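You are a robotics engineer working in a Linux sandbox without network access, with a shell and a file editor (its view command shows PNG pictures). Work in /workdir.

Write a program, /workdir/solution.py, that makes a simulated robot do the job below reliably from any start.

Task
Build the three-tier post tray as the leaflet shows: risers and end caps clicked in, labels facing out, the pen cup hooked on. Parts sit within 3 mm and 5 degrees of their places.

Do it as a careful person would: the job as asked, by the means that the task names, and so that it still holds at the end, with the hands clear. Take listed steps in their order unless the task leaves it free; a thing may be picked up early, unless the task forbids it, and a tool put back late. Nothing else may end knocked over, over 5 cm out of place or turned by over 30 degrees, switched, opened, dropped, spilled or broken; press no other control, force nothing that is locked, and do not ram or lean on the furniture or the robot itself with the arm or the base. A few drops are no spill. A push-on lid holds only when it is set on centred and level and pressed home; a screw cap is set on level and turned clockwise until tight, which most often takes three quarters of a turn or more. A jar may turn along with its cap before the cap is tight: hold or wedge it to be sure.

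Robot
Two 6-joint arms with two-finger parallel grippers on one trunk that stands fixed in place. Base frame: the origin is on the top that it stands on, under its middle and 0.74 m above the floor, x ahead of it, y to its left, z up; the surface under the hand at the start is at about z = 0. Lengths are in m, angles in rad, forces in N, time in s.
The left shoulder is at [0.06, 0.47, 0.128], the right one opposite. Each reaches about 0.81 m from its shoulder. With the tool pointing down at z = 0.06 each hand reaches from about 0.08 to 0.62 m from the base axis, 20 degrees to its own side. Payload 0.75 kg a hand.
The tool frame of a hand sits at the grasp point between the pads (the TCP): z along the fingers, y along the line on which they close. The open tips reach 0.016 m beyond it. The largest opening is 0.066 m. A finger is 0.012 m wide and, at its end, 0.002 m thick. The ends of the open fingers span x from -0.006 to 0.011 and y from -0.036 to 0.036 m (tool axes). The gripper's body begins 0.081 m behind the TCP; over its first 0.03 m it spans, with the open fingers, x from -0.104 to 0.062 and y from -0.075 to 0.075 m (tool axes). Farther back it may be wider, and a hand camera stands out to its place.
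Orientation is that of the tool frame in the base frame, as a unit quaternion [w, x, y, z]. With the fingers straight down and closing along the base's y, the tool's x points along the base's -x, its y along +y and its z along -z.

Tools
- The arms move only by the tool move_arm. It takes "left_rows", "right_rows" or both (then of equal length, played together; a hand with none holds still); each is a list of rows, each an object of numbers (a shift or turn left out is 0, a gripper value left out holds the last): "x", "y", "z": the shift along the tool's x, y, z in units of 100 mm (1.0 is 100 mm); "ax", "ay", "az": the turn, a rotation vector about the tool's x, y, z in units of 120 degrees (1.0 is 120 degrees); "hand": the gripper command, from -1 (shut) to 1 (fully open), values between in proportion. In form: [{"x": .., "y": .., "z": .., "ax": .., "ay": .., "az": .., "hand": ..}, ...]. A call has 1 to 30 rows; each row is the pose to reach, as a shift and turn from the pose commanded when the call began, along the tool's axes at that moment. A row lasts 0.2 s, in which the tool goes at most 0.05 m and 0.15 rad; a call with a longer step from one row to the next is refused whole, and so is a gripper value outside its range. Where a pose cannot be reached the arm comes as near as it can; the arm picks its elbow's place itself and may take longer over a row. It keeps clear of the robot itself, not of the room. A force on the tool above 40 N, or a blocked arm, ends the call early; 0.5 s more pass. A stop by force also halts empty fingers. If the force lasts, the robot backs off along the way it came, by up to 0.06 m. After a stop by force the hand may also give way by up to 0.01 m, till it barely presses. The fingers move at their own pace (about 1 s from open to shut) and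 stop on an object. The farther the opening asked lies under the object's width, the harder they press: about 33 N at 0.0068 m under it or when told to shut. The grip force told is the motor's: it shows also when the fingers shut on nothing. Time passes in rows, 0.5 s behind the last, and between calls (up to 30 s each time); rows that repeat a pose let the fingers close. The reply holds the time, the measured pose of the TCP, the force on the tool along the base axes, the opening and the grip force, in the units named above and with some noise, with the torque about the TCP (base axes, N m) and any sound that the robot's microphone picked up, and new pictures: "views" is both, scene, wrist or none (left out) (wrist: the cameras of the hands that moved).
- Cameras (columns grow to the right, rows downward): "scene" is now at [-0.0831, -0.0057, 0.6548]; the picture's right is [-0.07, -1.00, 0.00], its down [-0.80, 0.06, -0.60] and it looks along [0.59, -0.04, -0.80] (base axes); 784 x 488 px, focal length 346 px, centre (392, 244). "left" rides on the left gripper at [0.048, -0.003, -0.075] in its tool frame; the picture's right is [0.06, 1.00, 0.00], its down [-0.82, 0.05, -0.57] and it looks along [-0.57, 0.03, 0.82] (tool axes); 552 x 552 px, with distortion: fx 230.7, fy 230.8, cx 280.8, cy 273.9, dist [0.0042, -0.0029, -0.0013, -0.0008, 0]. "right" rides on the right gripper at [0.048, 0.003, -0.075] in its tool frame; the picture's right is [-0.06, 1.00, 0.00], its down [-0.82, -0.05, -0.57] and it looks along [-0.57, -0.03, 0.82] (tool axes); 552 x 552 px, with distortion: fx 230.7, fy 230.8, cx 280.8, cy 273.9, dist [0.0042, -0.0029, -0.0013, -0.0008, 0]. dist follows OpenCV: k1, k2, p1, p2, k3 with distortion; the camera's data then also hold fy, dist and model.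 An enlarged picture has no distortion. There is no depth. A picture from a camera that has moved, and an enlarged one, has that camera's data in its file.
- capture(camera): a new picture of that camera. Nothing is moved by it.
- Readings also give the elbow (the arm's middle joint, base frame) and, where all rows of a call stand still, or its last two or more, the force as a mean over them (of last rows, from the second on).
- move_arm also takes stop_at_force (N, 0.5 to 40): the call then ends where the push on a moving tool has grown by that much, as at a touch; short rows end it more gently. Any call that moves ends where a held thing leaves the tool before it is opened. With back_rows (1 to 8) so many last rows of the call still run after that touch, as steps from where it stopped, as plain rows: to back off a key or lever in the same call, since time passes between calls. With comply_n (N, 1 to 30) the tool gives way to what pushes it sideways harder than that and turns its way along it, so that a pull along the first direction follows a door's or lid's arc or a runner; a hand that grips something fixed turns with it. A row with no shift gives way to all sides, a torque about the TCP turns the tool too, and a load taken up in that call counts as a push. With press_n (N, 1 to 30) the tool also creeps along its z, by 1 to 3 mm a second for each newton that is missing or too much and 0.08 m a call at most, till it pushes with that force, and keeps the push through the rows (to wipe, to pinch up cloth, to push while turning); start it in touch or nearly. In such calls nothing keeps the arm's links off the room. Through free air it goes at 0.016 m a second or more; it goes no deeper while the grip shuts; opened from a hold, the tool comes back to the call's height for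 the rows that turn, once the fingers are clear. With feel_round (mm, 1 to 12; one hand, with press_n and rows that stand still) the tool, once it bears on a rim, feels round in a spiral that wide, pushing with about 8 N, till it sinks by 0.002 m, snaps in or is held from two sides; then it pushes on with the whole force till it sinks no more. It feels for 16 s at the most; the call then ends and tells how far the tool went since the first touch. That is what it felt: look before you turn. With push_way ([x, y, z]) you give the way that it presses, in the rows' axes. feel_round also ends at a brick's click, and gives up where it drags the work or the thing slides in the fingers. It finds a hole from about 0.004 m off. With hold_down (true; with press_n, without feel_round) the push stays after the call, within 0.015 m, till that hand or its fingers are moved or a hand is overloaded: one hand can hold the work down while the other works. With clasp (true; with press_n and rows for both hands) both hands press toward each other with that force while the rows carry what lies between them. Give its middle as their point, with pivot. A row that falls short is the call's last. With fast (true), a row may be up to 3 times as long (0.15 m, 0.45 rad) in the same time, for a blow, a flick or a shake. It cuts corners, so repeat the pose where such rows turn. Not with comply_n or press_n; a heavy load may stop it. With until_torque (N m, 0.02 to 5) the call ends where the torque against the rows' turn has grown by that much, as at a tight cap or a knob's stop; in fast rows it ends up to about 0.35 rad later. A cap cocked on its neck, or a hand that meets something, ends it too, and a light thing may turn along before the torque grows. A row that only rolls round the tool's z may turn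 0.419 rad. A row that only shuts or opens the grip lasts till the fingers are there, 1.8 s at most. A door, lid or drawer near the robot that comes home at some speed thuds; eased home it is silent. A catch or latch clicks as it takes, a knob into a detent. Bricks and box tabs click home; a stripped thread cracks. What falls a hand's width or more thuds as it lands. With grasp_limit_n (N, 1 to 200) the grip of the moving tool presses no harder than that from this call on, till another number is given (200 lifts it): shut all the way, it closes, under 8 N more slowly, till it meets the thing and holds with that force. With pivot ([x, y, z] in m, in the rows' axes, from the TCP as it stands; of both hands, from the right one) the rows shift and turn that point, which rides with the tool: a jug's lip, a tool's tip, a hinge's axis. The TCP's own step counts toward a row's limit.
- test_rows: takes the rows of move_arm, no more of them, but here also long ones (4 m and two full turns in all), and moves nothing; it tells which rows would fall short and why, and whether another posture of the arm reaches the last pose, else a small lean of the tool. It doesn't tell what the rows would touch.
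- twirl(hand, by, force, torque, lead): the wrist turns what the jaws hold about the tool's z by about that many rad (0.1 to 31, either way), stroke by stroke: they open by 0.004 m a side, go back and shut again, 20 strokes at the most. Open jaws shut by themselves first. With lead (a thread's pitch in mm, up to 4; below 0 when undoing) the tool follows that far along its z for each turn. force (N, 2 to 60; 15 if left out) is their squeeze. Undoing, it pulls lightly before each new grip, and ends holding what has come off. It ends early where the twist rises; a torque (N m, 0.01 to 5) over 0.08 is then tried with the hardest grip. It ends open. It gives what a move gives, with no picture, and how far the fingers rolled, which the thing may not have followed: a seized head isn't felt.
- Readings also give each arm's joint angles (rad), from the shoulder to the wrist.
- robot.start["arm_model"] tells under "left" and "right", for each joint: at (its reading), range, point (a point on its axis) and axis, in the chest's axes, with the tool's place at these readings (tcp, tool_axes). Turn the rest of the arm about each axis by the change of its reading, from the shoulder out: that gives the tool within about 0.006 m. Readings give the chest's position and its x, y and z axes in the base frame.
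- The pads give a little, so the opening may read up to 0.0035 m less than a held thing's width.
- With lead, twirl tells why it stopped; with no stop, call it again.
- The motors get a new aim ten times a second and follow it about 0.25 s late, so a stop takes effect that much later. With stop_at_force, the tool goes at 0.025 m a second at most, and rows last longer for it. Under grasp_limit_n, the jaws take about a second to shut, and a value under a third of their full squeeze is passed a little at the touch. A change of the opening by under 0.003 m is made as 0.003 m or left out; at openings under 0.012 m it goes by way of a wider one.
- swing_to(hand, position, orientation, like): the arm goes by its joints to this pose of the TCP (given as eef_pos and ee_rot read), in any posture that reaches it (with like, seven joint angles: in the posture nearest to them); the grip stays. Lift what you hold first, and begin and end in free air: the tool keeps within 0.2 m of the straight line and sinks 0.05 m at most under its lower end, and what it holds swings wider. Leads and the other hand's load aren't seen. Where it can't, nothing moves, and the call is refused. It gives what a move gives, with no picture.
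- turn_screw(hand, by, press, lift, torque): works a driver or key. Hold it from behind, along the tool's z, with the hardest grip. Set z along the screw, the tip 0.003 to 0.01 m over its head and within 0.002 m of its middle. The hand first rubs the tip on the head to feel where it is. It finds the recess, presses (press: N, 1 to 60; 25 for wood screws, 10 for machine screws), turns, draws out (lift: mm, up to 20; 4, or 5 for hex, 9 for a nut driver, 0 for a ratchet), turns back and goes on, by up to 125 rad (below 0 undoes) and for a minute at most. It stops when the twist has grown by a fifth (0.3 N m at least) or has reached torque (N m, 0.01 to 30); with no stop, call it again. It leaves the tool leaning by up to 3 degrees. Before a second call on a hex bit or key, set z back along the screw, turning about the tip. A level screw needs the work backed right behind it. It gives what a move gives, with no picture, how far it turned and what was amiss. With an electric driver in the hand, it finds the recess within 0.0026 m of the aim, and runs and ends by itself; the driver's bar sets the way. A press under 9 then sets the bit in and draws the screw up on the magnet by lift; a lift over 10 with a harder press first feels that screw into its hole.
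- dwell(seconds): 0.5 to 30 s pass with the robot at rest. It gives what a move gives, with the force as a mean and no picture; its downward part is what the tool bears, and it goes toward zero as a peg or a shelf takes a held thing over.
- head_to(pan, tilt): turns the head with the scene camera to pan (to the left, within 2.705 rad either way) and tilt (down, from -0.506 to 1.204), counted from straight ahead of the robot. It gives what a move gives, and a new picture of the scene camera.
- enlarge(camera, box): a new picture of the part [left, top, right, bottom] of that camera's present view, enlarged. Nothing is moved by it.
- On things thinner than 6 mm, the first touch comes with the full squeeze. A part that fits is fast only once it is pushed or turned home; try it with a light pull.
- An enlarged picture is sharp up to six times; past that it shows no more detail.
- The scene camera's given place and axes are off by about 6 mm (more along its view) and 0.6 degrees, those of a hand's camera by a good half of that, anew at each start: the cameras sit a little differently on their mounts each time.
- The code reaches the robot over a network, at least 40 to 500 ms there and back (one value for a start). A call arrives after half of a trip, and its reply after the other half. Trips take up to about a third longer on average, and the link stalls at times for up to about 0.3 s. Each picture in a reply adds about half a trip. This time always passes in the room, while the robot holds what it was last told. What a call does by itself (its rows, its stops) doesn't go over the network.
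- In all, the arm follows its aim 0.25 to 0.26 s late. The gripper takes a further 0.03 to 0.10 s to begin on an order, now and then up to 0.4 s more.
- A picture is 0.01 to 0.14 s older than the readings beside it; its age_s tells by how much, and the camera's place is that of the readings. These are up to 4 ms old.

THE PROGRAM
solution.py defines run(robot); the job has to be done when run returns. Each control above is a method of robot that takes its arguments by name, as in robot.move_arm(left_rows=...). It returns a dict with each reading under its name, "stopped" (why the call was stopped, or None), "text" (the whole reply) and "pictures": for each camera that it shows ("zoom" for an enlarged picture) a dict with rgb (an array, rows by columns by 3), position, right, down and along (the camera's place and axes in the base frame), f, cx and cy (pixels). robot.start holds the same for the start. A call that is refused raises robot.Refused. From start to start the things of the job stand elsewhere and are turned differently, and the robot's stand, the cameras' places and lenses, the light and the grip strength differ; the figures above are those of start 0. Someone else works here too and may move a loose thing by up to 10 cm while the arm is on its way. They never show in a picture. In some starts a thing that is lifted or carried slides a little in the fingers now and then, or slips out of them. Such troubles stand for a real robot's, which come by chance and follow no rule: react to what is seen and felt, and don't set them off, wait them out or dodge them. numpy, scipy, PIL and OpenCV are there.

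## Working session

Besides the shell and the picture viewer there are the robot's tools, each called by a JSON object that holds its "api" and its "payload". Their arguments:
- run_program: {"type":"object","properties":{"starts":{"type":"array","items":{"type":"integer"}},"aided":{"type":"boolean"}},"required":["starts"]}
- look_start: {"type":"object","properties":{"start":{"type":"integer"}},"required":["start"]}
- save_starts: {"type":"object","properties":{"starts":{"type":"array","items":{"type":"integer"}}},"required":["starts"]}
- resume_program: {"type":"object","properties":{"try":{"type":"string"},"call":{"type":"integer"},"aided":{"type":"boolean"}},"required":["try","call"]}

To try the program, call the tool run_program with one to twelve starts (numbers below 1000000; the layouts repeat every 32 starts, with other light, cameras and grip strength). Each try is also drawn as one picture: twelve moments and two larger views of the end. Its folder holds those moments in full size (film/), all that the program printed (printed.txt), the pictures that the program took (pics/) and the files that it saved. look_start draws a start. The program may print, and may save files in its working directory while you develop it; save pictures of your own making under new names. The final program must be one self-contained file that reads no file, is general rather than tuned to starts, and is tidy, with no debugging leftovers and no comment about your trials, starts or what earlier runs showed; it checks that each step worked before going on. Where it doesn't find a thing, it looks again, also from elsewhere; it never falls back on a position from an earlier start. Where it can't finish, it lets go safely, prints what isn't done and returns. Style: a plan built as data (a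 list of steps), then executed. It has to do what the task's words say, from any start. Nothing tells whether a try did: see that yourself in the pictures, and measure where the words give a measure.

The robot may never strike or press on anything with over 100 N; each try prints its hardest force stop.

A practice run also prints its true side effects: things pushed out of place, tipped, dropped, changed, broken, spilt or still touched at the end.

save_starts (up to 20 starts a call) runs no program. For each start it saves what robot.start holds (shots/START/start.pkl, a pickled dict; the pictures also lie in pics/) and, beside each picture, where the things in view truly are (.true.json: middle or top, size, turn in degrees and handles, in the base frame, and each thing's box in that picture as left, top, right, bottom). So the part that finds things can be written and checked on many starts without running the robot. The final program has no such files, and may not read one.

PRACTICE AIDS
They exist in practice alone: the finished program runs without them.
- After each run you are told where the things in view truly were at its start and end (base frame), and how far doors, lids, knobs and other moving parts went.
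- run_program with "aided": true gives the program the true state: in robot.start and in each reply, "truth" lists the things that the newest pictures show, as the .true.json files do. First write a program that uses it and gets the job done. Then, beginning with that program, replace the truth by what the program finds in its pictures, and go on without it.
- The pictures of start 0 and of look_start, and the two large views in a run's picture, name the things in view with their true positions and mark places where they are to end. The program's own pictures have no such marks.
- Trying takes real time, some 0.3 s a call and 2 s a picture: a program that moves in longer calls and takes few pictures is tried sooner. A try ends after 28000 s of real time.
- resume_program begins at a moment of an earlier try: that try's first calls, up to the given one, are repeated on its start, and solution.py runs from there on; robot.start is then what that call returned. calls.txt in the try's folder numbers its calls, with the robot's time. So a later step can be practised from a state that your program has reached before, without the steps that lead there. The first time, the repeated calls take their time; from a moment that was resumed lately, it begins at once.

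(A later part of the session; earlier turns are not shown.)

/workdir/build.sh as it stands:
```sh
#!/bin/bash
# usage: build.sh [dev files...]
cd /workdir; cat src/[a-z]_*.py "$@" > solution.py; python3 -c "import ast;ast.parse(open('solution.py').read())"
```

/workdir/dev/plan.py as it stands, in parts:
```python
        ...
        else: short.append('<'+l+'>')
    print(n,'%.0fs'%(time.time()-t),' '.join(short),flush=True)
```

```bash
cd /workdir && cat src/g_find.py src/h_grasp.py
```

```text
# ---------------------------------------------------------------- finding things

HUES = (BLUE, ORANGE, GREEN, YELLOW, RED, WOOD)
WORK_AREA = np.array([(0.045, -0.62), (0.72, 0.62)])


def colour_gap(tones, rgb, dim, bright):
    """How far tones are from a colour in any light between dim and bright."""
    target = tone(np.asarray(rgb, float))
    least, most = (np.linalg.norm(tone(np.multiply(rgb, k)), axis=-1) / np.linalg.norm(target, axis=-1) for k in (dim, bright))
    light = np.clip((tones * target).sum(-1) / (target * target).sum(-1), least, most)
    return np.linalg.norm(tones - light[..., None] * target, axis=-1)


def hue_gap(tones, rgb, dim=0.45, bright=1.35):
    """The same, allowing for the sheen that makes a colour paler at a glancing view."""
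    return np.min([colour_gap(tones, np.multiply(rgb, 1 - sheen) + 130 * sheen, dim, bright) + sheen
                   for sheen in (0, 0.2, 0.4)[:3 if rgb in HUES[:-1] else 1]], axis=0)


class Sketch:
    """A window of a view on a coarse grid: its colours in white light, and what the known things show there."""

    def __init__(self, cell, view, step, window=None):
        low, high = np.clip(window, 0, view.size - 1) if window else ((0, 0), view.size - 1)
        self.view, self.step, self.corner = view, step, np.array(low, float)
        self.pixels = np.stack(np.meshgrid(*(np.arange(a, b + 0.01, step) for a, b in zip(low, high))), -1)
        self.things, size = cell.world.things + [cell.board][:cell.board.known], self.pixels.shape[:2]
        which, _, depth, _ = view.render(self.things, self.pixels.reshape(-1, 2))
        self.which = which.reshape(size)
        eye, rays = view.camera.world[:3, 3], view.rays(self.pixels)
        self.points = eye + rays * np.minimum(depth.reshape(size), eye[2] / np.maximum(-rays[..., 2], 0.01))[..., None]
        self.open = view.clear(self.pixels, 0) & ~self.showing(cell.board) & ~self.showing(cell.parts["leaflet"])
        self.open &= ((self.points[..., :2] > WORK_AREA[0]) & (self.points[..., :2] < WORK_AREA[1])).all(-1)
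        rgb = view.sample(view.tones(0.3 + 0.25 * step), self.pixels)
        bare = rgb[self.open & (self.which < 0)]
        if view.camera not in cell.gains and len(bare):
            cell.gains[view.camera] = TABLE_RGB / np.median(bare[bare.sum(1) > 0.8 * np.median(bare.sum(1))], axis=0)
        self.tones = tone(rgb * cell.gains.get(view.camera, 1))

    def showing(self, thing):
        return np.isin(self.which, [number for number, other in enumerate(self.things) if other.rides(thing)])

    def likeness(self, part, change=None):
        """From -1 to 1, how much each point shows the part and not what would be there without it."""
        rivals = [hue_gap(self.tones, rgb) for rgb in HUES if rgb != part.rgb]
        rivals.append(colour_gap(self.tones, GREY, 0.1, 2.4) if part.rgb in HUES else np.full(self.open.shape, 2.5))
        behind = colour_gap(self.tones, TABLE_RGB, 0.62, 1.35)
        for number in np.unique(self.which[self.open & (self.which >= 0)]):
            thing, at = self.things[number], ndimage.binary_dilation(self.which == number, np.ones((3, 3)))
            behind[at] = np.minimum(behind[at], hue_gap(self.tones[at], thing.rgb, *thing.light) - 0.15)
        if change is not None:
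            changed = change(self.points)
            behind = np.where(np.isnan(changed), behind, changed - 0.8)
        score = np.clip(2 * (np.min([*rivals, behind], axis=0) - hue_gap(self.tones, part.rgb, *part.light)), -1, 1)
        foreign = np.clip(behind - 1, np.where(self.which < 0, -1, -0.5), 0.25)
        return (np.maximum(score, foreign) * self.open).astype(np.float32)

    def outline(self, shape, where):
        """The mask of a shape at a pose, and the grid point of the mask's corner."""
        hulls = [(self.view.pixels(apply(where, hull))[0] - self.corner) / self.step for hull in shape.hulls]
        low, high = np.floor(np.vstack(hulls).min(0)), np.ceil(np.vstack(hulls).max(0))
        mask = np.zeros(np.minimum(high - low + 1, 400).astype(int)[::-1], np.uint8)
        for hull in hulls:
            cv2.fillConvexPoly(mask, cv2.convexHull(np.rint((hull - low) * 16).astype(np.int32)), 1, cv2.LINE_8, 4)
        return mask.astype(np.float32), low


def changes(cell, part, view):
    """A function that tells how much the overview has changed at some points since it last showed the part."""
    before = part.backdrop
    if before is None or view.camera is not cell.eye:
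        return None
    now = cell.overview
    gap = np.linalg.norm(tone(now.tones(0.8)) - tone(before.view.tones(0.8)), axis=2)
    old = cv2.resize(before.showing(part).astype(np.uint8), tuple(now.size), interpolation=cv2.INTER_NEAREST)
    gap[(cv2.dilate(old, np.ones((9, 9), np.uint8)) | before.view.covered) > 0] = np.nan
    return lambda points: now.sample(gap, now.pixels(points)[0])


def spots(cell, part, view, count=4):
    """The points in a view that look most like the part."""
    sketch = Sketch(cell, view, 2)
    away = np.median(view.pixels(sketch.points)[1])
    size = math.sqrt(np.prod(np.sort(part.shape.most - part.shape.least)[1:])) * view.f / away / sketch.step
    score = cv2.GaussianBlur(np.maximum(sketch.likeness(part, changes(cell, part, view)) - 0.25, 0), (0, 0), max(0.3 * size, 1))
    peaks = np.nonzero((score == ndimage.maximum_filter(score, 3 + int(size))) & (score > max(0.35 * score.max(), 0.04)))
    return sketch.points[peaks][np.argsort(-score[peaks])[:count]]


def guesses(cell, part, view, spot):
    """Poses near a spot in which the part's outline covers its colour best, each with how well it does."""
    pixel, away = view.pixels(spot)
    radius = part.shape.radius * view.f / away
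    reach = radius * 1.6 + 0.012 * view.f / away
    sketch = Sketch(cell, view, max(1, round(radius / 32)), (pixel - reach, pixel + reach))
    score = sketch.likeness(part, changes(cell, part, view))
    score = cv2.morphologyEx(cv2.medianBlur(score, 3), cv2.MORPH_CLOSE, np.ones((5, 5), np.uint8))
    near = (score > 0.3) & (np.linalg.norm(sketch.pixels - pixel, axis=2) < reach)
    if near.sum() < 20:
        return []
    level = np.percentile(sketch.points[near][:, 2], 30) if part.shape.radius < 0.09 else 0.0
    score, found = np.pad(score, 24), []
    for rest in part.kind.rests:
        ring = []
        for yaw in np.arange(0, 360, 6 if part.shape.radius > 0.06 else 10) * DEG:
            height = apply(part.resting(rz(yaw) @ rest, spot, level), part.shape.middle)[2]
            mask, corner = sketch.outline(part.shape, part.resting(rz(yaw) @ rest, view.on_level(pixel, height), level))
            if (np.array(mask.shape) <= score.shape).all():
                _, best, _, at = cv2.minMaxLoc(cv2.matchTemplate(score, mask, cv2.TM_CCORR))
                middle = view.on_level(pixel + (at - corner - 24) * sketch.step, height)
                ring.append((best / max(near.sum(), 0.6 * mask.sum()), part.resting(rz(yaw) @ rest, middle, level)))
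        peaks = [each for k, each in enumerate(ring) if each[0] >= max(ring[k - 1][0], ring[(k + 1) % len(ring)][0])]
        found += sorted(peaks, key=lambda each: -each[0])[:5]
    return sorted(found, key=lambda each: -each[0])


def try_pose(cell, part, view, where):
    """Fits the part from a guessed pose; tells how many of its edge points should show, and the share that does."""
    world, big = cell.world, part.shape.radius > 0.09
    unsure = doubt(40, 0.3, 0.15, 6) if big else doubt(25, 2, 3, 10)
    world.put(part, where, None, unsure)
    family = [thing for thing in world.things if thing.rides(part)]
    away = view.pixels(part.middle)[1]
    world.fit([view], family, np.clip(part.shape.radius * view.f / away / 45, 2, 6))
    return world.support(*family)


def raise_clear(cell, part, view):
    """Moves a small part toward the camera until it lies on what it would else be sunk in."""
    way = view.camera.world[:3, 3] - part.middle
    others = [thing for thing in cell.world.things if thing is not part and thing.shape.radius > 0.09]
    for rise in np.arange(7 * (part.shape.radius < 0.09)) * MM:
        dots = apply(part.world, part.shape.dots) + way * rise / way[2]
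        if all(thing.shape.distance(apply(inv(thing.world), dots)).min() > -0.8 * MM for thing in others):
            part.local = shift(*way * rise / way[2]) @ part.local
            break


def ink(view, label):
    """Whether the label's face that is turned to the camera bears text, and which face that is; None if edge on."""
    way = unit(apply(inv(label.world), view.camera.world[:3, 3]) - label.shape.middle)
    side = np.sign(way[1])
    pixels, away = view.pixels(apply(label.world, lattice((-0.012, side * 0.004, 0.007), (0.012, side * 0.004, 0.021), 0.0006)))
    if abs(way[1]) * 0.028 * view.f / away.mean() < 11 or abs(way[1]) < 0.11 or view.clear(pixels).mean() < 0.9:
        return None, side
    grey = view.sample(view.tones(0.5), pixels).sum(1) + 20
    dark, bright = np.percentile(grey, (12, 88))
    log('   ink',round(abs(way[1]),2),round(bright/dark,2))
    return bright > 1.3 * dark, side


def read_label(cell, label, view):
    """Turns the label's frame so that the text is at -y, if the view shows that."""
    text, side = ink(view, label)
    if text is not None:
        label.read = True
        if text == (side > 0):
            cell.world.turn(label, rz(math.pi))


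def search(cell, part, view):
    """Looks for a lost part in a view and in enlargements of it; tells whether it is found."""
    world, best = cell.world, None
    for spot in spots(cell, part, view):
        close = cell.enlarge(view, spot + lattice(*np.outer((-1, 1), (1, 1, 0.3)) * part.shape.radius, 9), 6)
        poses = guesses(cell, part, close, spot)
        saved = world.saved()
        for cover, where in poses:
            if cover > max(0.2, 0.7 * poses[0][0]):
                due, share = try_pose(cell, part, close, where)
                merit = cover + share * (1 + 0.15 * math.log(max(due, 1) / 50))
                log('   guess',part.name,twist(where)[:3]*1e3,round(heading(where)/DEG),round(lean(where)/DEG),'cover %.2f due %d share %.2f merit %.2f'%(cover,due,share,merit))
                if share > 0.25 and due > 10 and (not best or merit > best[0]):
                    best = merit, world.saved(), close
                world.restore(saved)
        if best and best[0] > 1.25:
            break
    if not best or best[0] < 0.7:
        return False
    world.restore(best[1])
    cell.fit([best[2]], [part])
    raise_clear(cell, part, best[2])
    part.fitted, part.read = False, part.kind is not LABEL
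    if not part.read:
        read_label(cell, part, best[2])
    return True


def check(cell, part):
    """Looks closely whether a thing is still where it was; if it is not, it is lost."""
    view = cell.close_up(part)
    cell.world.loosen(part, doubt(1, 0, 0, 0.5) * (part.parent is None))
    cell.fit([view], [part])
    edges = Edges(view, cell.world.things, [thing for thing in cell.world.things if thing.rides(part)], 1)
    due, met = np.sum([(0, 0)] + [edges.support(thing) for thing in edges.things], axis=0)
    log("check", part.name, due, met / max(due, 1))
    part.lost = due > 10 and met < 0.2 * due


def back_in_place(cell, part):
    """Whether a part that was lost from the hand has stayed where it was taken from."""
    if part.origin:
        cell.world.put(part, *part.origin, doubt(1.5, 1, 2, 2))
        (due, share), = cell.watch(part)
        log("origin", part.name, due, share)
        part.lost, part.origin = due < 10 or share < 0.35, None
    return not part.lost

# ---------------------------------------------------------------- choosing grasps

HOVER = 0.035
TILTS = np.arange(-11, 12) * 0.1
PALM_CORNERS = np.array([(-0.104, 0, -0.081), (0.062, 0, -0.081), (0.064, 0, -0.064)])


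@dataclass
class Grasp:
    """An arm, the pose of its hand in a part's frame, the part's width there, and where the part is to go."""

    arm: Arm
    tool: np.ndarray
    width: float
    opening: float
    start: np.ndarray
    end: np.ndarray
    cost: float


def grips(kind, fitting):
    """All poses of a hand on a kind of part, with the width and the price of each."""
    rows = [(place(*point, turn + flip) @ ry(math.pi - tilt), width * MM, worse)
            for point, turn, width, worse in kind.holds if worse < 1 or not fitting
            for flip in (0, 180)[:1 if len(kind.turns) > 2 else 2] for tilt in TILTS]
    return (np.array(column) for column in zip(*rows))


def ease(arm, tools, tilt=0.0, lift=HOVER):
    """The price of each pose of the hand, reached from above; infinite where it cannot be."""
    prices = np.full(tools.shape[:-2], np.inf)
    fair = (tools[..., 2, 2] < -0.42) & (np.abs(tools[..., 2, 1]) < 0.3)
    fair &= (tools[..., 2, :3] @ PALM_CORNERS.T).min(-1) + tools[..., 2, 3] > -0.003
    tools = tools[fair]
    slant = np.arctan2(-tools[:, 2, 0], -tools[:, 2, 2])
    price = np.maximum(strain(arm.solve(tools)), strain(arm.solve(shift(z=lift) @ tools)))
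    prices[fair] = np.nan_to_num(price + (slant - tilt) ** 2 + 2 * np.minimum(slant, 0) ** 2, nan=np.inf)
    return prices


def hold_prices(arm, kind, poses, tools, lift=HOVER):
    """For each pose of a part and each grip, the price of the best way to hold it so."""
    return ease(arm, np.array(poses)[:, None, None] @ (np.array(kind.turns) @ tools[:, None]), kind.tilt, lift).min(2)


def first_free(cell, arm, tools, prices, openings, skip=(), lift=HOVER, need=0.0012):
    """Price and index of the best pose in which the hand touches nothing, with a price on small gaps."""
    best = None
    for index in zip(*np.unravel_index(np.argsort(prices, axis=None)[:10], prices.shape)):
        if prices[index] >= (best[0] if best else np.inf):
            break
        gap = np.inf
        for height, opening in [(0, opening) for opening in openings] + [(lift, openings[0])]:
            if gap >= need:
                gap = min(gap, cell.clearance(arm, arm.solve(shift(z=height) @ tools[index]), opening, skip=skip))
        if gap >= need and (not best or prices[index] + need / gap < best[0]):
            best = prices[index] + need / gap, index
    return best


def choose_grasp(cell, part, ends, prices=(0.0,), fitting=False, skip=()):
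    """The best grasp to take a part from where it is to one of some poses; None if there is none."""
    kind, turns, ends = part.kind, np.array(part.kind.turns), np.array(ends)
    tools, widths, worse = grips(kind, fitting)
    lift = kind.entry * MM + 0.015 if fitting else HOVER
    bounds = np.array([worse + hold_prices(arm, kind, [part.world], tools)[0] +
                       (hold_prices(arm, kind, ends, tools, lift) + np.array(prices)[:, None]).min(0) for arm in cell.arms])
    best = None
    for side, number in zip(*np.unravel_index(np.argsort(bounds, axis=None)[:70], bounds.shape)):
        arm, width = cell.arms[side], widths[number]
        if bounds[side, number] + 0.15 >= (best.cost if best else np.inf):
            break
        for back, spread in BACKS:
            extra = worse[number] + (back / 0.025) ** 2 + 60 * (0.02 - spread)
            if best and bounds[side, number] - worse[number] + extra + 0.1 >= best.cost:
                continue
            tool, opening = tools[number] @ shift(z=-back), min(width + spread, WIDEST)
            starts, finals = part.world @ turns @ tool, ends[:, None] @ turns @ tool
            start = first_free(cell, arm, starts, ease(arm, starts, kind.tilt), [opening], skip)
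            final = start and first_free(cell, arm, finals, ease(arm, finals, kind.tilt, lift) + np.array(prices)[:, None],
                                         [opening, width + 0.004], (part, *skip), lift)
            if final and (not best or extra + start[0] + final[0] < best.cost):
                best = Grasp(arm, tool, width, opening, turns[start[1]], ends[final[1][0]], extra + start[0] + final[0])
    return best


BACKS = [(back * MM, spread * MM) for spread in (20, 10) for back in (0, 4, 8, 11, 13, 14.5)]


class Floor:
    """A map of the bare table: how far each point is from the nearest thing."""

    CELL = 0.003

    def __init__(self, footprints):
        taken = np.ones(np.ceil(np.ptp(WORK_AREA, axis=0) / self.CELL).astype(int)[::-1], np.uint8)
        for points in footprints:
            cv2.fillConvexPoly(taken, cv2.convexHull(np.rint((points[:, :2] - WORK_AREA[0]) / self.CELL).astype(np.int32)), 0)
        self.map = (ndimage.distance_transform_edt(taken) - ndimage.distance_transform_edt(1 - taken)) * self.CELL

    def room(self, points):
        """The least distance of the points along the last axis but one."""
        cells = np.clip(np.rint((points[..., :2] - WORK_AREA[0]) / self.CELL), 0, np.array(self.map.shape[::-1]) - 1)
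        return self.map[cells[..., 1].astype(int), cells[..., 0].astype(int)].min(-1)


def footprint(thing, where=None):
    return apply(thing.world if where is None else where, thing.shape.hull)


def floor_without(cell, parts):
    things = [thing for thing in cell.world.things + [cell.board] if not any(thing.rides(part) for part in parts)]
    return Floor([footprint(thing) for thing in things] + cell.fixtures[0].shape.hulls)


def free_poses(cell, part, reserved):
    """Poses in which a part can be laid down on the bare table, away from the reserved floor, with their prices."""
    floor, spots = floor_without(cell, [part]), lattice((0.1, -0.36, 0), (0.54, 0.36, 0), 0.015)
    room, apart = floor.room(spots[:, None]), reserved.room(spots[:, None]) if part.kind is not TRAY else 1.0
    radius, big = part.shape.radius, part.kind is TRAY
    prices = 0.03 / np.maximum(room - radius * (0.4 if big else 1), 1e-4) + 0.06 / np.maximum(apart - radius, 1e-4)
    prices = prices + 1.5 * np.linalg.norm(spots - part.middle, axis=1)
    poses, costs = [], []
    for _ in range(7):
        spot, price = spots[prices.argmin()], prices.min()
        prices[np.linalg.norm(spots - spot, axis=1) < (0.03 if big else 0.09)] = np.inf
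        for rest in part.kind.rests[:4]:
            for yaw in np.arange(0, 360, 15) * DEG:
                where = part.resting(rz(yaw) @ rest, spot)
                if price < 6 and lean(rest) < 2 and floor.room(apply(where, part.shape.dots)) > 0.012:
                    poses.append(where)
                    costs.append(price)
    return np.array(poses), np.array(costs)


def way_round(cell, part, goal, reserved, fitting):
    """A grasp to lay a part down so that it gets to its goal from there with the fewest further grasps."""
    poses, prices = free_poses(cell, part, reserved)
    if not len(poses):
        return None

    def table(places, fitting, lift=HOVER):
        tools, _, worse = grips(part.kind, fitting)
        return np.hstack([hold_prices(arm, part.kind, places, tools, lift) + worse / 2 for arm in cell.arms])

    loose = table(poses, False)
    direct = (table(poses, fitting) + table([goal], fitting, part.kind.entry * MM + 0.015)).min(1)
    further = np.array([((row + loose).min(1) + prices + direct).min() for row in loose]) + 4
    prices = prices + np.minimum(direct, further)
    total = (table([part.world], False) + loose).min(1) + prices
    best = [index for index in np.argsort(total)[:40] if np.isfinite(total[index])]
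    return best and choose_grasp(cell, part, poses[best], prices[best]) or None
```

```bash
cd /workdir && cat src/i_skills.py src/j_job.py
```

```text
# ---------------------------------------------------------------- taking, fitting and pressing parts

def peek(cell, point, offsets):
    """Brings a hand's camera to one of the offsets from a point, looking at it; returns the view from there."""
    turns = np.array([rz(yaw * DEG) @ ry(math.pi - slant) for yaw in range(0, 360, 15) for slant in (-0.3, 0, 0.3, 0.6)])
    best = None
    for arm in cell.arms:
        tools = np.repeat(turns[None], len(offsets), 0)
        tools[..., :3, 3] = point + np.array(offsets)[:, None] - turns[:, :3, :3] @ arm.lens[:3, 3]
        x, y, z = np.einsum("oi,otij->jot", -np.array(offsets), (tools @ arm.lens)[..., :3, :3])
        aside = np.hypot(x, y + 0.3 * z) / np.maximum(z, 1e-3)
        found = first_free(cell, arm, tools, ease(arm, tools) + np.where(aside < 0.55, 4 * aside ** 2, np.inf), [WIDEST],
                           need=0.03)
        if found and (not best or found[0] < best[0]):
            best = found[0], arm, tools[found[1]]
    if best:
        cell.travel(best[1], best[1].reach(best[2]), WIDEST)
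    return best and cell.capture(best[1])


def settle(arm, goal, keys=((0, 0, 0),), slack=(1.3, 1.3), axes=np.eye(4), tries=6):
    """Corrects the hand until the key points (in its frame) lie within the slack (mm along the axes) of the goal's."""
    for _ in range(tries):
        miss = (apply(arm.hand.world, keys) - apply(goal, keys)) @ axes[:3, :3] / MM
        good = np.linalg.norm(miss[:, :2] / slack, axis=1).max() < 1 and np.abs(miss[:, 2]).max() < 2
        if good and norm(rotvec(inv(goal) @ arm.hand.world)) < 1.2 * DEG:
            break
        arm.move(goal)


def take(cell, part, grasp, wary=True):
    """Grips the part, lifts it and looks how it lies in the hand."""
    arm, world = grasp.arm, cell.world

    def goal(height):
        return shift(z=height) @ part.world @ grasp.start @ grasp.tool

    def look():
        (due, share), = cell.look(arm, part)
        log("  look", due, share, twist(inv(arm.hand.world) @ goal(0)) * U6)
        if due > 8 and share < (0.2 if wary else 0.08):
            raise Stopped(f"the {part.name} is not where it was")

    cell.travel(arm, arm.reach(goal(HOVER)), grasp.opening)
    look()
    settle(arm, goal(0.018), slack=(2, 2), tries=3)
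    look()
    settle(arm, goal(0), slack=(1.5, 1.5), tries=3)
    look()
    off = twist(inv(arm.hand.world) @ goal(0)) * (1, 0, 1, 0, 1, 0)
    if norm(off[:3]) > 0.003:
        settle(arm, goal(0), tries=3)
        off = twist(inv(arm.hand.world) @ goal(0)) * (1, 0, 1, 0, 1, 0)
    part.origin = part.world, part.parent
    arm.grip(0)
    log("  grip", arm.opening, arm.squeeze)
    if not max(grasp.width - 0.004, 0.0007) < arm.opening < grasp.width + 0.003:
        raise Stopped(f"the fingers missed the {part.name}")
    world.put(part, arm.hand.world @ untwist(off) @ inv(grasp.tool), arm.hand,
              np.array([0.8 * MM, 0.3 * MM, 0.8 * MM, 0.5 * DEG, 1.2 * DEG, 0.5 * DEG]) * (3 if part.kind is TRAY else 1),
              arm.hand.world)
    arm.held, arm.grasp, arm.gripped = part, grasp, arm.opening
    arm.move(shift(z=HOVER) @ arm.hand.world, learn=0)
    arm.load = float(np.clip(-arm.force[2] - 4.5, 0, 7)) / 9.81 if part.kind is TRAY else 0.02
    observe(cell, arm)


def observe(cell, arm, *others):
    """Checks that the hand still has its part, and looks how it lies there and where the other things are."""
    part, world = arm.held, cell.world
    if not arm.holding:
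        raise Stopped(f"the {part.name} has slipped out")
    views = [cell.capture(arm)]
    if part.kind in (TRAY, CUP, DIVIDER):
        views.append(cell.close_up(part, *others))
    before, best = world.saved(), None
    for slide, swing in ((0.3, 0.4), (5, 8)):
        world.restore(before)
        world.loosen(part, np.array([slide * MM, 0, slide * MM, 0, swing * DEG, 0]), arm.hand.world)
        (due, share), *rest = cell.fit(views, [part, *others])
        log("  held", slide, due, share, rest, twist(part.local @ arm.grasp.tool) * U6)
        if not best or share > 1.15 * best[0] + 0.03:
            best = share, world.saved(), rest
    world.restore(best[1])
    return best[2]


def let_go(cell, arm, where, carrier):
    part, tool = arm.held, inv(arm.held.local)
    arm.grip(arm.grasp.opening)
    arm.held = None
    cell.world.put(part, where, carrier, doubt(1.2, 1.5, 1.2, 0.8))
    arm.move(shift(z=HOVER) @ where @ tool)


def misfit(part, carrier, seat):
    """Where the part's key points are from their seats, in mm along the carrier's axes."""
    keys = np.array(part.kind.keys) * MM
    misses = [apply(inv(carrier.world) @ part.world @ turn, keys) - apply(seat, keys) for turn in part.kind.turns]
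    return min(misses, key=norm) / MM


def insert(cell, arm, carrier, seat, rounds=0):
    """Lowers the held part into its seat on the carrier, pushes it home and lets go."""
    part, grasp = arm.held, arm.grasp
    kind, entry, clicks = part.kind, part.kind.entry * MM, cell.link.clicks
    tools = carrier.world @ seat @ np.array(kind.turns) @ inv(part.local)
    found = first_free(cell, arm, tools, ease(arm, tools, kind.tilt, entry + 0.015), [grasp.opening, grasp.width + 0.004],
                       [part], entry + 0.015, 1e-5)
    if not found:
        raise Blocked(f"no room for the hand where the {part.name} goes")
    turn, aside = kind.turns[found[1][0]], np.zeros(2)

    def goal(height):
        return carrier.world @ shift(*aside, height) @ seat @ turn @ inv(part.local)

    def line_up(height, wider):
        settle(arm, goal(height), apply(part.local, np.array(kind.keys) * MM), np.multiply(kind.slack, wider),
               carrier.world, 3 if wider > 1 else 7)

    def look():
        (due, share), = observe(cell, arm, carrier)
        log("  seat", misfit(part, carrier, seat).ravel())
        if due > 25 and share < 0.12:
            raise Stopped(f"the {carrier.name} is not where it was")

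    def entered():
        log("  down", misfit(part, carrier, seat).ravel(), arm.force)
        return misfit(part, carrier, seat)[:, 2].max() < kind.entry - 4.5

    def tip():
        return arm.hand.world[:3, 3] if kind is TRAY else apply(carrier.world @ seat, np.mean(kind.keys, axis=0) * MM)

    cell.travel(arm, arm.reach(goal(entry + (0.025 if kind is TRAY else 0.015))))
    look()
    for attempt in range(4 * rounds, 4 * rounds + 4):
        aside = (attempt > 2) * np.multiply(kind.slack, (math.cos(2.4 * attempt), math.sin(2.4 * attempt))) * 1.2 * MM
        line_up(entry + 0.007, 2)
        look()
        line_up(entry + 0.003, 1)
        log("  lined", misfit(part, carrier, seat).ravel())
        arm.move(goal(entry - 0.003), learn=0, gap=0.002)
        if not entered():
            arm.move(goal(entry - 0.007), learn=0, gap=0.002)
        if not entered():
            arm.push((1, 2, 3), tip())
        if entered():
            arm.move(goal(-0.002), learn=0, gap=0.004)
            look()
            if entered():
                break
        else:
            look()
    else:
        arm.move(goal(entry + 0.015))
        raise Stopped(f"the {part.name} does not go in")
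    if kind.push and cell.link.clicks == clicks:
        arm.push(kind.push * np.array([0.3, 0.6, 0.8, 1]), tip())
        log("  pushed", misfit(part, carrier, seat).ravel(), arm.force)
        arm.relax()
    part.clicked = cell.link.clicks > clicks
    let_go(cell, arm, carrier.world @ seat @ turn, carrier)
    log("  after", cell.look(arm, part), misfit(part, carrier, seat).ravel())


def press(cell, part, force):
    """Presses a riser down by its shoulder, or a cap by its top, with the fingertips until it clicks."""
    opening, upright = 0.0085 * (part.kind is RISER), np.sign(part.world[2, 2])
    point = np.array([0, 0, upright * RISER_LENGTH / 2 * MM if opening else part.shape.most[2]])
    holds = np.array([shift(*point) @ (np.eye(4) if upright > 0 else OVER) @ turn @ ry(math.pi - slant) @
                      shift(-0.0012 - 0.004 * min(slant / 0.15, 1), 0, -0.0167) for slant in TILTS[11:20] for turn in SPINS])
    tools, best, clicks = shift(z=0.004) @ part.world @ holds, None, cell.link.clicks
    for arm in cell.arms:
        found = first_free(cell, arm, tools, ease(arm, tools, 0, 0.02), [opening], [part], 0.02)
        if found and (not best or found[0] < best[0]):
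            best = found[0], arm, holds[found[1]]
    if not best:
        raise Stopped(f"no hand gets at the {part.name}")
    _, arm, hold = best
    wider = opening + 0.008 * (opening > 0)
    cell.travel(arm, arm.reach(shift(z=0.02) @ part.world @ hold), wider)
    cell.look(arm, part)
    settle(arm, shift(z=0.014 if opening else 0.005) @ part.world @ hold, [(0, 0, 0.0167)], (1, 1))
    arm.move(shift(z=0.003 if opening else 0) @ part.world @ hold, learn=0, gap=0.004)
    if opening:
        arm.grip(opening)
    joints = arm.reach(part.world @ hold)
    for push in np.arange(6, force + 1, 6):
        arm.push([push], apply(part.world, point), joints)
        log("  press", push, twist(inv(part.world @ hold) @ arm.hand.world) * U6, arm.force, arm.opening)
        if cell.link.clicks > clicks:
            part.clicked = True
            break
    arm.relax(wider)
    arm.move(shift(z=0.025) @ part.world @ hold, wider)


def set_down(cell, arm, where):
    """Lays the held part on the table."""
    part = arm.held
    tools = where @ np.array(part.kind.turns) @ inv(part.local)
    found = first_free(cell, arm, tools, ease(arm, tools, part.kind.tilt), [arm.grasp.opening], [part], need=-0.003)
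    if not found:
        raise Blocked(f"no room for the hand where the {part.name} is to lie")
    where = where @ part.kind.turns[found[1][0]]

    def goal(height):
        return shift(z=height) @ where @ inv(part.local)

    cell.travel(arm, arm.reach(goal(0.025)))
    observe(cell, arm)
    settle(arm, goal(0.01), slack=(3, 3), tries=2)
    arm.move(goal(-0.0015), learn=0, gap=0.004)
    if apply(part.world, part.shape.hull)[:, 2].min() > 0.001:
        arm.move(goal(-0.0015), gap=0.004)
    where = shift(*(part.middle - apply(where, part.shape.middle))[:2]) @ where
    let_go(cell, arm, where, None)
    cell.world.loosen(part, doubt(2, 0, 0, 2))
    log("  laid", cell.look(arm, part), twist(part.world) * U6)

# ---------------------------------------------------------------- the plan

@dataclass
class Step:
    """Fit a part whose name begins so into a seat on the carrier; with no carrier, set it out on the table."""

    what: str
    carrier: str = None
    seat: np.ndarray = None
    part: Part = None
    done: bool = False


def leaflet_steps():
    label, tier = place(0, -78.5, 8), place(z=TRAY_HEIGHT + RISER_LENGTH)

    def risers(tray):
        return [Step("riser", tray, place(x, y, TRAY_HEIGHT + RISER_LENGTH / 2)) for x, y in BOSSES]

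    return [
        Step("black tray"),
        *risers("black tray"), Step("green label", "black tray", label),
        Step("blue tray", "black tray", tier),
        *risers("blue tray"), Step("yellow label", "blue tray", label),
        Step("orange tray", "blue tray", tier),
        Step("red label", "orange tray", label), *(Step("divider", "orange tray", place(x, 0, 3)) for x in GUIDES),
        Step("pen cup", "orange tray", place(135.8, 0, TRAY_HEIGHT - 67.4)),
        *(Step("end cap", "orange tray", place(x, y, TRAY_HEIGHT)) for x, y in BOSSES),
    ]


# ---------------------------------------------------------------- carrying the plan out

BETWEEN_THE_ARMS = place(265, 40, FOOT_HEIGHT, -25)
ATTEMPTS = 10


class Job:
    def __init__(self, robot):
        self.cell = Cell(robot)
        self.world, self.parts = self.cell.world, self.cell.parts
        self.site = self.reserved = self.sketch = None

    def prepare(self):
        """Parks the arms, finds all things, ties the cameras to the arms and chooses where to build."""
        cell = self.cell
        cell.link.call("head_to", pan=0.0, tilt=0.95)
        self.review()
        for arm in cell.arms:
            match, lens = arm.find_fingers(cell.capture(arm))
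            log("fingers", match, twist(inv(arm.lens) @ lens) * U6)
            if match > 0.4:
                arm.camera.local = lens
        missing = [part.name for part in self.parts.values() if not part.known and part.shape.radius > 0.05]
        if missing:
            raise Stopped("not found: " + ", ".join(missing))
        for name in ("rack", "stand"):
            view = peek(cell, self.parts[name].middle, RING[::3] * 0.08 + 0.25 * UP)
            if view:
                log("peek", name, cell.fit([view], [self.parts[name]]))
        self.choose_site()
        return True

    def loose(self):
        """The small parts that lie about."""
        return [part for part in self.world.things if part.parent is None and part.kind.holds and part.kind is not TRAY]

    def choose_site(self):
        tray, loose = self.parts["black tray"], self.loose()
        fixed, small = floor_without(self.cell, [tray, *loose]), [Floor([footprint(part)]) for part in loose]
        moves = lattice((-60, -90, -35), (60, 90, 35), 5)
        sites = np.array([shift(x * MM, y * MM) @ BETWEEN_THE_ARMS @ rz(turn * DEG) for x, y, turn in moves])
        points = tray.shape.dots[tray.shape.dots[:, 2] < 0.001]
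        points = np.vstack([cv2.convexHull(tray.shape.hull[:, :2].astype(np.float32))[:, 0], points[::4, :2],
                            points[np.abs(points[:, 1]) > 0.079, :2]])
        points = points @ sites[:, :2, :2].transpose(0, 2, 1) + sites[:, None, :2, 3]
        prices = ((moves / (30, 45, 20)) ** 2).sum(1) + (0.015 / np.maximum(fixed.room(points) - 0.008, 1e-4)) ** 2
        prices += sum(1.0 * (floor.room(points) < 0.03) for floor in small)
        self.site = sites[prices.argmin()]
        self.reserved = Floor([footprint(tray, self.site)])
        log("site", moves[prices.argmin()], prices.min(), fixed.room(points[prices.argmin()]))

    def review(self):
        """With both arms parked, looks over the table, checks what has changed and finds what is lost."""
        cell = self.cell
        for arm in cell.arms:
            if not arm.parked:
                cell.travel(arm, PARKED, WIDEST)
        view = cell.capture()
        for part in self.parts.values():
            if part.known and part.parent is None and self.stirred(part, view):
                check(cell, part)
        for part in list(self.parts.values()):
            if part.lost:
                self.find(part)
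        cell.fit([view], [])
        self.sketch = Sketch(cell, view, 2)
        for part in self.world.things:
            part.backdrop = self.sketch

    def stirred(self, part, view):
        """Whether the overview has changed where it showed a thing."""
        if part.backdrop is None:
            return True
        then = part.backdrop
        at = (then.which == then.things.index(part)) & view.clear(then.pixels)
        pixels = then.pixels[at]
        if len(pixels):
            now = view.render(self.world.things, pixels)[0]
            pixels = pixels[now == self.world.things.index(part)]
        if len(pixels) < 4:
            return False
        gaps = np.linalg.norm(tone(view.sample(view.tones(0.8), pixels)) - tone(view.sample(then.view.tones(0.8), pixels)), axis=1)
        return (gaps > 2.5).mean() > (0.04 if part.shape.radius > 0.09 else 0.2)

    def find(self, part):
        """Looks for a lost thing from the head, then with the hands' cameras."""
        cell = self.cell
        if back_in_place(cell, part) or search(cell, part, cell.overview):
            log("found", part.name, twist(part.world) * U6)
            if part.kind is FIXED:
                for rider in [thing for thing in self.world.things if thing.parent is part]:
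                    check(cell, rider)
        elif cell.board.known and part.searches < 2:
            part.searches += 1
            spots = [np.array([x, y, 0]) for x in (0.47, 0.2) for y in (0, -0.28, 0.28)]
            for spot in sorted(spots, key=lambda spot: norm(spot - part.middle)):
                view = peek(cell, spot, np.vstack([RING[::2] * 0.1 + height * UP for height in (0.26, 0.36)]))
                if view:
                    cell.fit([view], [])
                    if search(cell, part, view):
                        break
            log("searched", part.name, part.lost, twist(part.world) * U6)
            for arm in cell.arms:
                cell.travel(arm, PARKED, WIDEST)

    def read(self, label):
        """Makes sure which face of a label bears the text."""
        for side in (1, -1):
            if not label.read:
                ways = [apply(pose(label.world[:3, :3]), (x, y * side, 0)) for x in (-0.04, 0, 0.04) for y in (0.1, -0.1)]
                view = peek(self.cell, label.middle, [way + height * UP for way in ways[::1 if side > 0 else 2]
                                                      for height in (0.15, 0.2)])
                if view:
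                    self.cell.fit([view], [label])
                    read_label(self.cell, label, self.cell.enlarge(view, apply(label.world, label.shape.corners), 3))
        if not label.read:
            raise Stopped(f"the {label.name}'s text does not show")

    def lay(self, part, grasp, wary):
        log("== lay", part.name, grasp.arm.side, twist(grasp.tool) * U6, grasp.cost, twist(grasp.end) * U6)
        take(self.cell, part, grasp, wary)
        set_down(self.cell, grasp.arm, grasp.end)

    def goal(self, part):
        """Where a part will end, or one like it."""
        where, steps = np.eye(4), leaflet_steps()
        step = next(step for step in steps[::-1] if part.name.startswith(step.what))
        while step.carrier:
            where = step.seat @ where
            step = next(each for each in steps if each.what == step.carrier)
        return (self.parts["black tray"].world if self.parts["black tray"].fitted else self.site) @ where

    def shift_aside(self, part, wary, goal=None, fitting=True, depth=0):
        """Lays a part down where it is better to take, or else first moves a neighbour that is in the hand's way."""
        grasp = way_round(self.cell, part, self.goal(part) if goal is None else goal, self.reserved, fitting)
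        if grasp:
            return self.lay(part, grasp, wary)
        others = sorted((other for other in self.loose() if other is not part), key=lambda other: norm(other.middle - part.middle))
        if depth or not others or norm(others[0].middle - part.middle) > part.shape.radius + 0.12:
            raise Blocked(f"no hand gets at the {part.name}")
        self.shift_aside(others[0], wary, depth=1)

    def set_out(self, step, wary):
        """Clears the site and sets the bottom tray on it."""
        tray = step.part = self.parts[step.what]
        off = twist(inv(self.site) @ tray.world)
        if norm(off[:2]) < 0.012 and abs(off[5]) < 7 * DEG:
            tray.fitted = True
            return True
        near = [part for part in self.loose() if self.reserved.room(footprint(part)) < 0.025]
        for part in near:
            grasp = way_round(self.cell, part, self.goal(part), self.reserved, True)
            if grasp:
                return self.lay(part, grasp, wary)
        if near:
            return self.shift_aside(near[0], wary)
        if floor_without(self.cell, [tray]).room(apply(self.site, tray.shape.dots)) < 0.008:
            return self.choose_site()
        grasp = choose_grasp(self.cell, tray, [self.site])
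        return self.lay(tray, grasp, wary) if grasp else self.shift_aside(tray, wary, self.site, False)

    def seated(self, step):
        """Looks at the step's part and tells whether it sits in its seat."""
        part, carrier = step.part, self.parts[step.carrier]
        (due, share), _ = self.cell.watch(part, carrier)
        miss = misfit(part, carrier, step.seat)
        log("  seated", due, share, miss.ravel())
        if due > 10 and share < 0.12 and not part.clicked:
            part.lost = True
        return part.known and (part.clicked or np.abs(miss).max() < 2.6)

    def fit(self, step, wary, rounds):
        """Does the next thing toward getting a part into the step's seat; tells whether it is there."""
        cell, carrier = self.cell, self.parts[step.carrier]
        if not carrier.known:
            raise Stopped(f"the {carrier.name} is not in sight")
        part, goal = step.part, carrier.world @ step.seat
        if part and part.known and part.parent is carrier:
            if part.kind in (RISER, CAP) and not part.clicked:
                press(cell, part, 30)
            if self.seated(step):
                part.fitted = part.clicked or part.kind not in (RISER, CAP)
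                if part.fitted:
                    turn = min(part.kind.turns, key=lambda turn: norm(twist(inv(goal @ turn) @ part.world)))
                    if part.clicked:
                        self.world.put(part, goal @ turn, carrier, doubt(0.3, 0.3, 0.4, 0))
                return part.fitted
            if part.known:
                self.world.put(part, part.world, None, doubt(2, 2, 2, 2))
            return False
        parts = [part for part in self.world.things if part.name.startswith(step.what) and not part.fitted]
        if not parts:
            raise Stopped(f"no {step.what} is in sight")
        parts.sort(key=lambda part: (part.parent is not None, norm(part.middle - goal[:3, 3])))
        parts = parts[:1 if parts[0].parent is None else 3]
        if not parts[0].read:
            return self.read(parts[0])
        grasps = [(choose_grasp(cell, part, [goal], fitting=True), part) for part in parts]
        grasp, step.part = min(grasps, key=lambda pair: pair[0].cost if pair[0] else np.inf)
        if not grasp or grasp.cost > 12:
            return self.shift_aside(step.part, wary, goal)
        log("== fit", step.part.name, grasp.arm.side, twist(grasp.tool) * U6, grasp.opening, grasp.cost)
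        take(cell, step.part, grasp, wary)
        insert(cell, grasp.arm, carrier, step.seat, rounds)

    def recover(self):
        """After a mishap: frees the hands of what they no longer hold and draws them up."""
        for arm in self.cell.arms:
            if not arm.anchored:
                arm.anchor()
            if arm.held and not arm.holding:
                log("dropped", arm.held.name, arm.opening)
                self.world.put(arm.held, arm.held.world, None, np.zeros(6))
                arm.held.lost, arm.held = True, None
            if not arm.held and not arm.parked:
                arm.grip(min(arm.opening + 0.01, WIDEST))
                arm.move(shift(z=0.02) @ arm.hand.world, learn=0)

    def put_away(self, arm):
        """Lays down what a hand holds, wherever there is room."""
        part = arm.held
        poses, prices = free_poses(self.cell, part, self.reserved)
        poses, prices = np.vstack([poses.reshape(-1, 4, 4), [part.origin[0]]]), np.append(prices, 3)
        tools = poses[:, None] @ np.array(part.kind.turns) @ inv(part.local)
        found = first_free(self.cell, arm, tools, ease(arm, tools, part.kind.tilt) + prices[:, None], [arm.grasp.opening],
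                           [part], need=-0.003)
        set_down(self.cell, arm, poses[found[1][0]] if found else part.origin[0])

    def advance(self, step, troubles):
        """One move toward a step; tells whether the step is done."""
        arm = next((arm for arm in self.cell.arms if arm.held), None)
        if arm and arm.held is step.part and step.carrier and troubles % 3 and not isinstance(self.trouble, Blocked):
            return insert(self.cell, arm, self.parts[step.carrier], step.seat, troubles)
        if arm:
            return self.put_away(arm)
        self.review()
        return self.fit(step, troubles < 2, troubles) if step.carrier else self.set_out(step, troubles < 2)

    def persist(self, action):
        """Repeats an action until it reports success, recovering from mishaps; tells whether it did."""
        troubles, self.trouble = 0, None
        for _ in range(3 * ATTEMPTS):
            try:
                if self.trouble and self.shaken:
                    self.shaken = False
                    self.recover()
                if action(troubles):
                    return True
            except (Stopped, self.cell.link.robot.Refused) as trouble:
                print("Trouble:", trouble)
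                troubles, self.trouble, self.shaken = troubles + 1, trouble, True
                if troubles == ATTEMPTS:
                    break
        return False

    def hands_clear(self, _):
        arm = next((arm for arm in self.cell.arms if arm.held), None)
        if arm:
            return self.put_away(arm)
        for arm in self.cell.arms:
            self.cell.travel(arm, PARKED, WIDEST)
        return True


def run(robot):
    steps, job = leaflet_steps(), Job(robot)
    if job.persist(lambda _: job.prepare()):
        for step in steps:
            step.done = job.persist(lambda troubles: job.advance(step, troubles))
            log("#### step", step.what, step.done)
            if not step.done and step.what.endswith(("tray", "riser")):
                break
    job.persist(job.hands_clear)
    undone = [step.what + (f" on the {step.carrier}" if step.carrier else "") for step in steps if not step.done]
    print("Not done: " + "; ".join(undone) if undone else "The post tray is built.")
```

```bash
cd /workdir && cat dev/devtools.py dev/fake.py dev/mont.py
```

```text
# ---------------------------------------------------------------- DEV
import pickle,time,os
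from PIL import Image
np.set_printoptions(precision=2,suppress=True,linewidth=220)
U6=np.repeat([1e3,1/DEG],3)
class Rec:
    def __init__(s,r): s.r=r;s.start=r.start;s.Refused=r.Refused;s.log=[];s.n=0;s.t=0
    def __getattr__(s,name):
        def f(**kw):
            rep=getattr(s.r,name)(**kw);s.n+=1;s.t=rep.get('t',s.t)
            d={k:v for k,v in rep.items() if k not in('pictures','arm_model')}
            d['pictures']={c:{k:v for k,v in p.items() if k!='rgb'} for c,p in (rep.get('pictures') or {}).items()}
            s.log.append((name,kw,d))
            x=[l for l in rep['text'].split('\n') if not l.startswith(('left_','right_','chest','head pan','t:','left joints','right joints','stops so far'))]
            if x and name in('move_arm','swing_to','dwell'): print('   #%d t=%.0f'%(s.n,s.t),' | '.join(x)[:300])
            return rep
        return f
    def save(s): pickle.dump(s.log,open('log.pkl','wb'))
NOV=[0]
def overlay(view,world,tag='',up=1):
    E=Edges(view,world.things,world.things,1)
    im=cv2.resize(view.rgb,None,fx=up,fy=up,interpolation=cv2.INTER_CUBIC)
    im=(255*(im/255.)**0.7).astype('u1')
    cov=cv2.resize(view.covered,None,fx=up,fy=up,interpolation=cv2.INTER_NEAREST)
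    im[cv2.morphologyEx(cov,cv2.MORPH_GRADIENT,np.ones((2,2),'u1'))>0]=(200,0,200)
    if E.count:
        for p,k in zip(E.pixels,E.match(1)[4]):
            cv2.circle(im,tuple(np.rint(((p+.5)*up-.5)*16).astype(int)),14,(0,255,0) if k>0.3 else (255,0,0),-1,cv2.LINE_AA,4)
    cv2.putText(im,tag,(4,14),0,.5,(255,255,0),1,cv2.LINE_AA)
    return im
_fit=Cell.fit
def fit_dbg(self,views,focus):
    r=_fit(self,views,focus)
    n=getattr(self.link.robot,'n',0)
    for k,v in enumerate(views):
        Image.fromarray(overlay(v,self.world,'%d %s'%(n,' '.join('%s %d/%.2f'%(f.name,*x) for f,x in zip(focus,r))))).save('ov%04d_%d.jpg'%(n,k),quality=88)
    return r
Cell.fit=fit_dbg
import builtins
def _f(x):
    if isinstance(x,float): return round(float(x),4)
    if isinstance(x,(list,tuple)): return [_f(k) if not isinstance(k,float) else round(float(k),2) for k in x]
    if isinstance(x,np.ndarray) and x.dtype.kind=='f': return '['+' '.join('%.1f'%k for k in x.ravel())+']'
    return x
def print(*a): builtins.print(*[_f(x) for x in a],flush=True)
log=print
_run=run
def run(robot):
    robot=Rec(robot)
    try: (globals().get('main') or _run)(robot)
    finally: robot.save()
"""crude offline stand-in for the robot: ideal arm, start pictures only; catches crashes"""
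import pickle,sys,numpy as np,runpy,os
os.makedirs('/tmp/fk',exist_ok=True)
M=runpy.run_path('/workdir/solution.py');globals().update({k:v for k,v in M.items() if not k.startswith('__')})
class Fake:
    class Refused(Exception): pass
    def __init__(s,n):
        s.start=pickle.load(open(f'/workdir/shots/{n}/start.pkl','rb'));s.r=dict(s.start);s.T={};s.q={}
        for h in('left','right'):
            w,x,y,z=s.r[h+'_ee_rot'];s.T[h]=pose(Rotation.from_quat([x,y,z,w]).as_matrix(),s.r[h+'_eef_pos'])
    def rep(s):
        for h,g in(('left',-1),('right',1)):
            F=shift(.06,-g*.47,.1282);a=solve(inv(F)@s.T[h]@inv(TOOL));o=type('o',(),dict(mount=F,held=None,trim=0,stick=0));m,pl=Arm.balance(o,a);a=2*a-m;q=s.q[h]=np.clip(s.q.get(h,a),a-pl,a+pl);T=chain(F,q)[-1]@TOOL;q=q*[g,1,1,g,1,g]
            x,y,z,w=Rotation.from_matrix(T[:3,:3]).as_quat()
            s.r.update({h+'_eef_pos':list(T[:3,3]),h+'_ee_rot':[w,x,y,z],h+'_joint angles':list(np.insert(q,2,0))})
        s.r['text']='t: 0';return dict(s.r)
    def move_arm(s,**k):
        for h in s.T:
            if h+'_rows' in k:
                last=np.eye(4);assert len(k[h+'_rows'])<=30
                for r in k[h+'_rows']:
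                    D=untwist(np.array([r[a] for a in('x','y','z','ax','ay','az')])*np.repeat([.1,120*DEG],3))
                    d=twist(inv(last)@D);assert norm(d[:3])<=.05 and norm(d[3:])<=.15,d;last=D
                    if 'hand' in r: s.r[h+'_opening']=(r['hand']+1)*.033
                s.T[h]=s.T[h]@D
        return s.rep()
    def swing_to(s,hand,position,orientation,like):
        w,x,y,z=orientation;s.T[hand]=pose(Rotation.from_quat([x,y,z,w]).as_matrix(),position);return s.rep()
    def blank(s,c):
        p=dict(s.start['pictures'][c]);p['rgb']=p['rgb']*0+150;return p
    def capture(s,camera): r=s.rep();r['pictures']={camera:s.blank(camera)};return r
    def enlarge(s,camera,box): return dict(text='',pictures={'zoom':s.blank(camera)})
    def head_to(s,pan,tilt): return s.capture('scene')
    def dwell(s,seconds): return s.rep()
if __name__=='__main__':
    os.chdir('/tmp/fk');M['run'](Fake(int(sys.argv[1])))
import sys
from PIL import Image, ImageDraw
def mont(fs,out='pics/m0.png',cols=4,w=440):
    ims=[Image.open(f).convert('RGB') for f in fs]
    h=max(int(i.height*w/i.width) for i in ims)
    W=Image.new('RGB',(w*min(cols,len(ims)),h*((len(ims)+cols-1)//cols)))
    for k,(i,f) in enumerate(zip(ims,fs)):
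        i=i.resize((w,int(i.height*w/i.width)),Image.LANCZOS)
        ImageDraw.Draw(i).text((4,4),'/'.join(f.split('/')[-3:]).replace('pics/',''),fill=(255,0,255))
        W.paste(i,((k%cols)*w,(k//cols)*h))
    W.save(out)
if __name__=='__main__':
    mont(sys.argv[4:],sys.argv[1],int(sys.argv[2]),int(sys.argv[3]))
```

```bash
cd /workdir && sed -i "s/    print(n,'%.0fs'%(time.time()-t),' '.join(short),flush=True)/    builtins.print(n,'%.0fs'%(time.time()-t),' '.join(short),flush=True)/" dev/plan.py && ./build.sh dev/devtools.py && ls shots && (timeout 500 python3 dev/plan.py 4 0 1 2 > /tmp/p1.txt 2>&1 & timeout 500 python3 dev/plan.py 3 5 6 7 > /tmp/p2.txt 2>&1; wait; cat /tmp/p1.txt /tmp/p2.txt)
```

```text
0
1
10
11
12
13
14
15
16
17
18
19
2
20
21
22
23
24
25
26
27
28
29
3
30
31
4
5
6
7
8
9
4 80s <site [0.0 10.0 0.0] 0.1431 0.057> LAY-blaL0.7 risL0.8 risL0.8 risL0.8 risL0.8 greR1.0 blutL0.6 risL0.9 risL0.8 risL0.8 risL0.8 yelR1.0 oratR1.1 redR1.7 divR1.7 divR1.5 LAY-penR4.7 penR1.8 endL2.6 endL2.0 endL1.6 endL1.8 <The post tray is built.>
0 100s <site [0.0 -20.0 25.0] 2.2249 0.03> LAY-blaL1.4 risL0.8 risL0.8 risL0.8 risL0.8 greR1.0 blutL0.6 risL0.9 risL0.7 risL0.7 risL0.8 yelR2.3 oratR1.0 redR1.2 divR1.3 divR1.4 penR3.1 <Trouble: no free way for the right arm> <Trouble: no free way for the right arm> <Trouble: no free way for the right arm> penR2.9 <Trouble: no free way for the right arm> <Trouble: no free way for the right arm> <Trouble: no free way for the right arm> penR2.9 <Trouble: no free way for the right arm> <Trouble: no free way for the right arm> <Trouble: no free way for the right arm> penR2.9 <Trouble: no free way for the right arm> endL2.9 endL1.9 endL1.6 endL2.7 <Not done: pen cup on the orange tray>
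1 88s <site [10.0 25.0 5.0] 1.7147 0.0391> LAY-penL4.1 LAY-blaL0.7 risL0.8 risL0.8 risL0.8 risL0.8 greR1.1 blutL0.6 risL0.9 risL0.8 risL0.8 risL0.8 yelR1.5 oratR1.9 redR2.1 divR1.8 divR1.8 penL1.8 <Trouble: no free way for the left arm> <Trouble: no free way for the left arm> <Trouble: no free way for the left arm> penL1.7 <Trouble: no free way for the left arm> <Trouble: no free way for the left arm> <Trouble: no free way for the left arm> penL1.7 <Trouble: no free way for the left arm> <Trouble: no free way for the left arm> <Trouble: no free way for the left arm> penL1.7 <Trouble: no free way for the left arm> endL2.6 endL2.0 endL1.7 endL1.8 <Not done: pen cup on the orange tray>
2 75s <site [-5.0 -30.0 10.0] 1.3566 0.0268> LAY-blaL0.7 risL0.9 risL0.8 risL0.8 risL0.8 greR1.3 blutL0.7 risL1.0 risL0.8 risL0.7 risL0.8 yelR1.0 oratR1.1 redR1.1 divR1.2 divR1.2 penR1.8 endL3.3 endL2.1 endL1.6 endL2.7 <The post tray is built.>
3 80s <site [-5.0 -30.0 10.0] 1.3566 0.0268> LAY-blaR0.9 risL0.9 risL0.8 risL0.8 risL0.8 LAY-greR4.8 greR1.1 blutL0.7 risL1.0 risL0.8 risL0.7 risL0.8 yelR1.0 oratR0.9 redR3.4 divR1.2 divR1.2 penR2.0 endL3.3 endL2.1 endL1.6 endL2.7 <The post tray is built.>
5 83s <site [-5.0 -30.0 10.0] 1.3566 0.0268> LAY-blaR0.9 risL0.9 risL0.8 risL0.8 risL0.8 LAY-greR4.8 greR1.2 blutL0.7 risL1.0 risL0.8 risL0.7 risL0.8 yelR1.1 oratR0.9 redR1.1 divR1.2 divR1.2 penR2.3 <Trouble: no free way for the right arm> <Trouble: no free way for the right arm> <Trouble: no free way for the right arm> penR1.7 endL3.3 endL2.1 endL1.6 endL2.7 <The post tray is built.>
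6 71s <site [0.0 5.0 0.0] 0.1202 0.0537> LAY-blaL0.8 risL0.8 risL0.8 risL0.8 risL0.8 greR1.0 blutL0.8 risL0.9 risL0.8 risL0.8 risL0.8 LAY-yelR3.8 yelR1.1 oratR1.1 redR1.3 divR1.6 divR1.4 penR1.7 endL2.7 endL2.0 endL1.6 endL1.8 <The post tray is built.>
7 73s <site [0.0 5.0 0.0] 0.1202 0.0537> LAY-blaL0.8 risL0.8 risL0.8 risL0.8 risL0.8 greR1.4 blutL0.6 risL0.9 risL0.8 risL0.8 risL0.8 yelR1.2 oratR1.1 redR1.2 divR1.6 divR1.4 LAY-penR4.0 penR1.8 endL2.7 endL2.0 endL1.6 endL1.8 <The post tray is built.>
```

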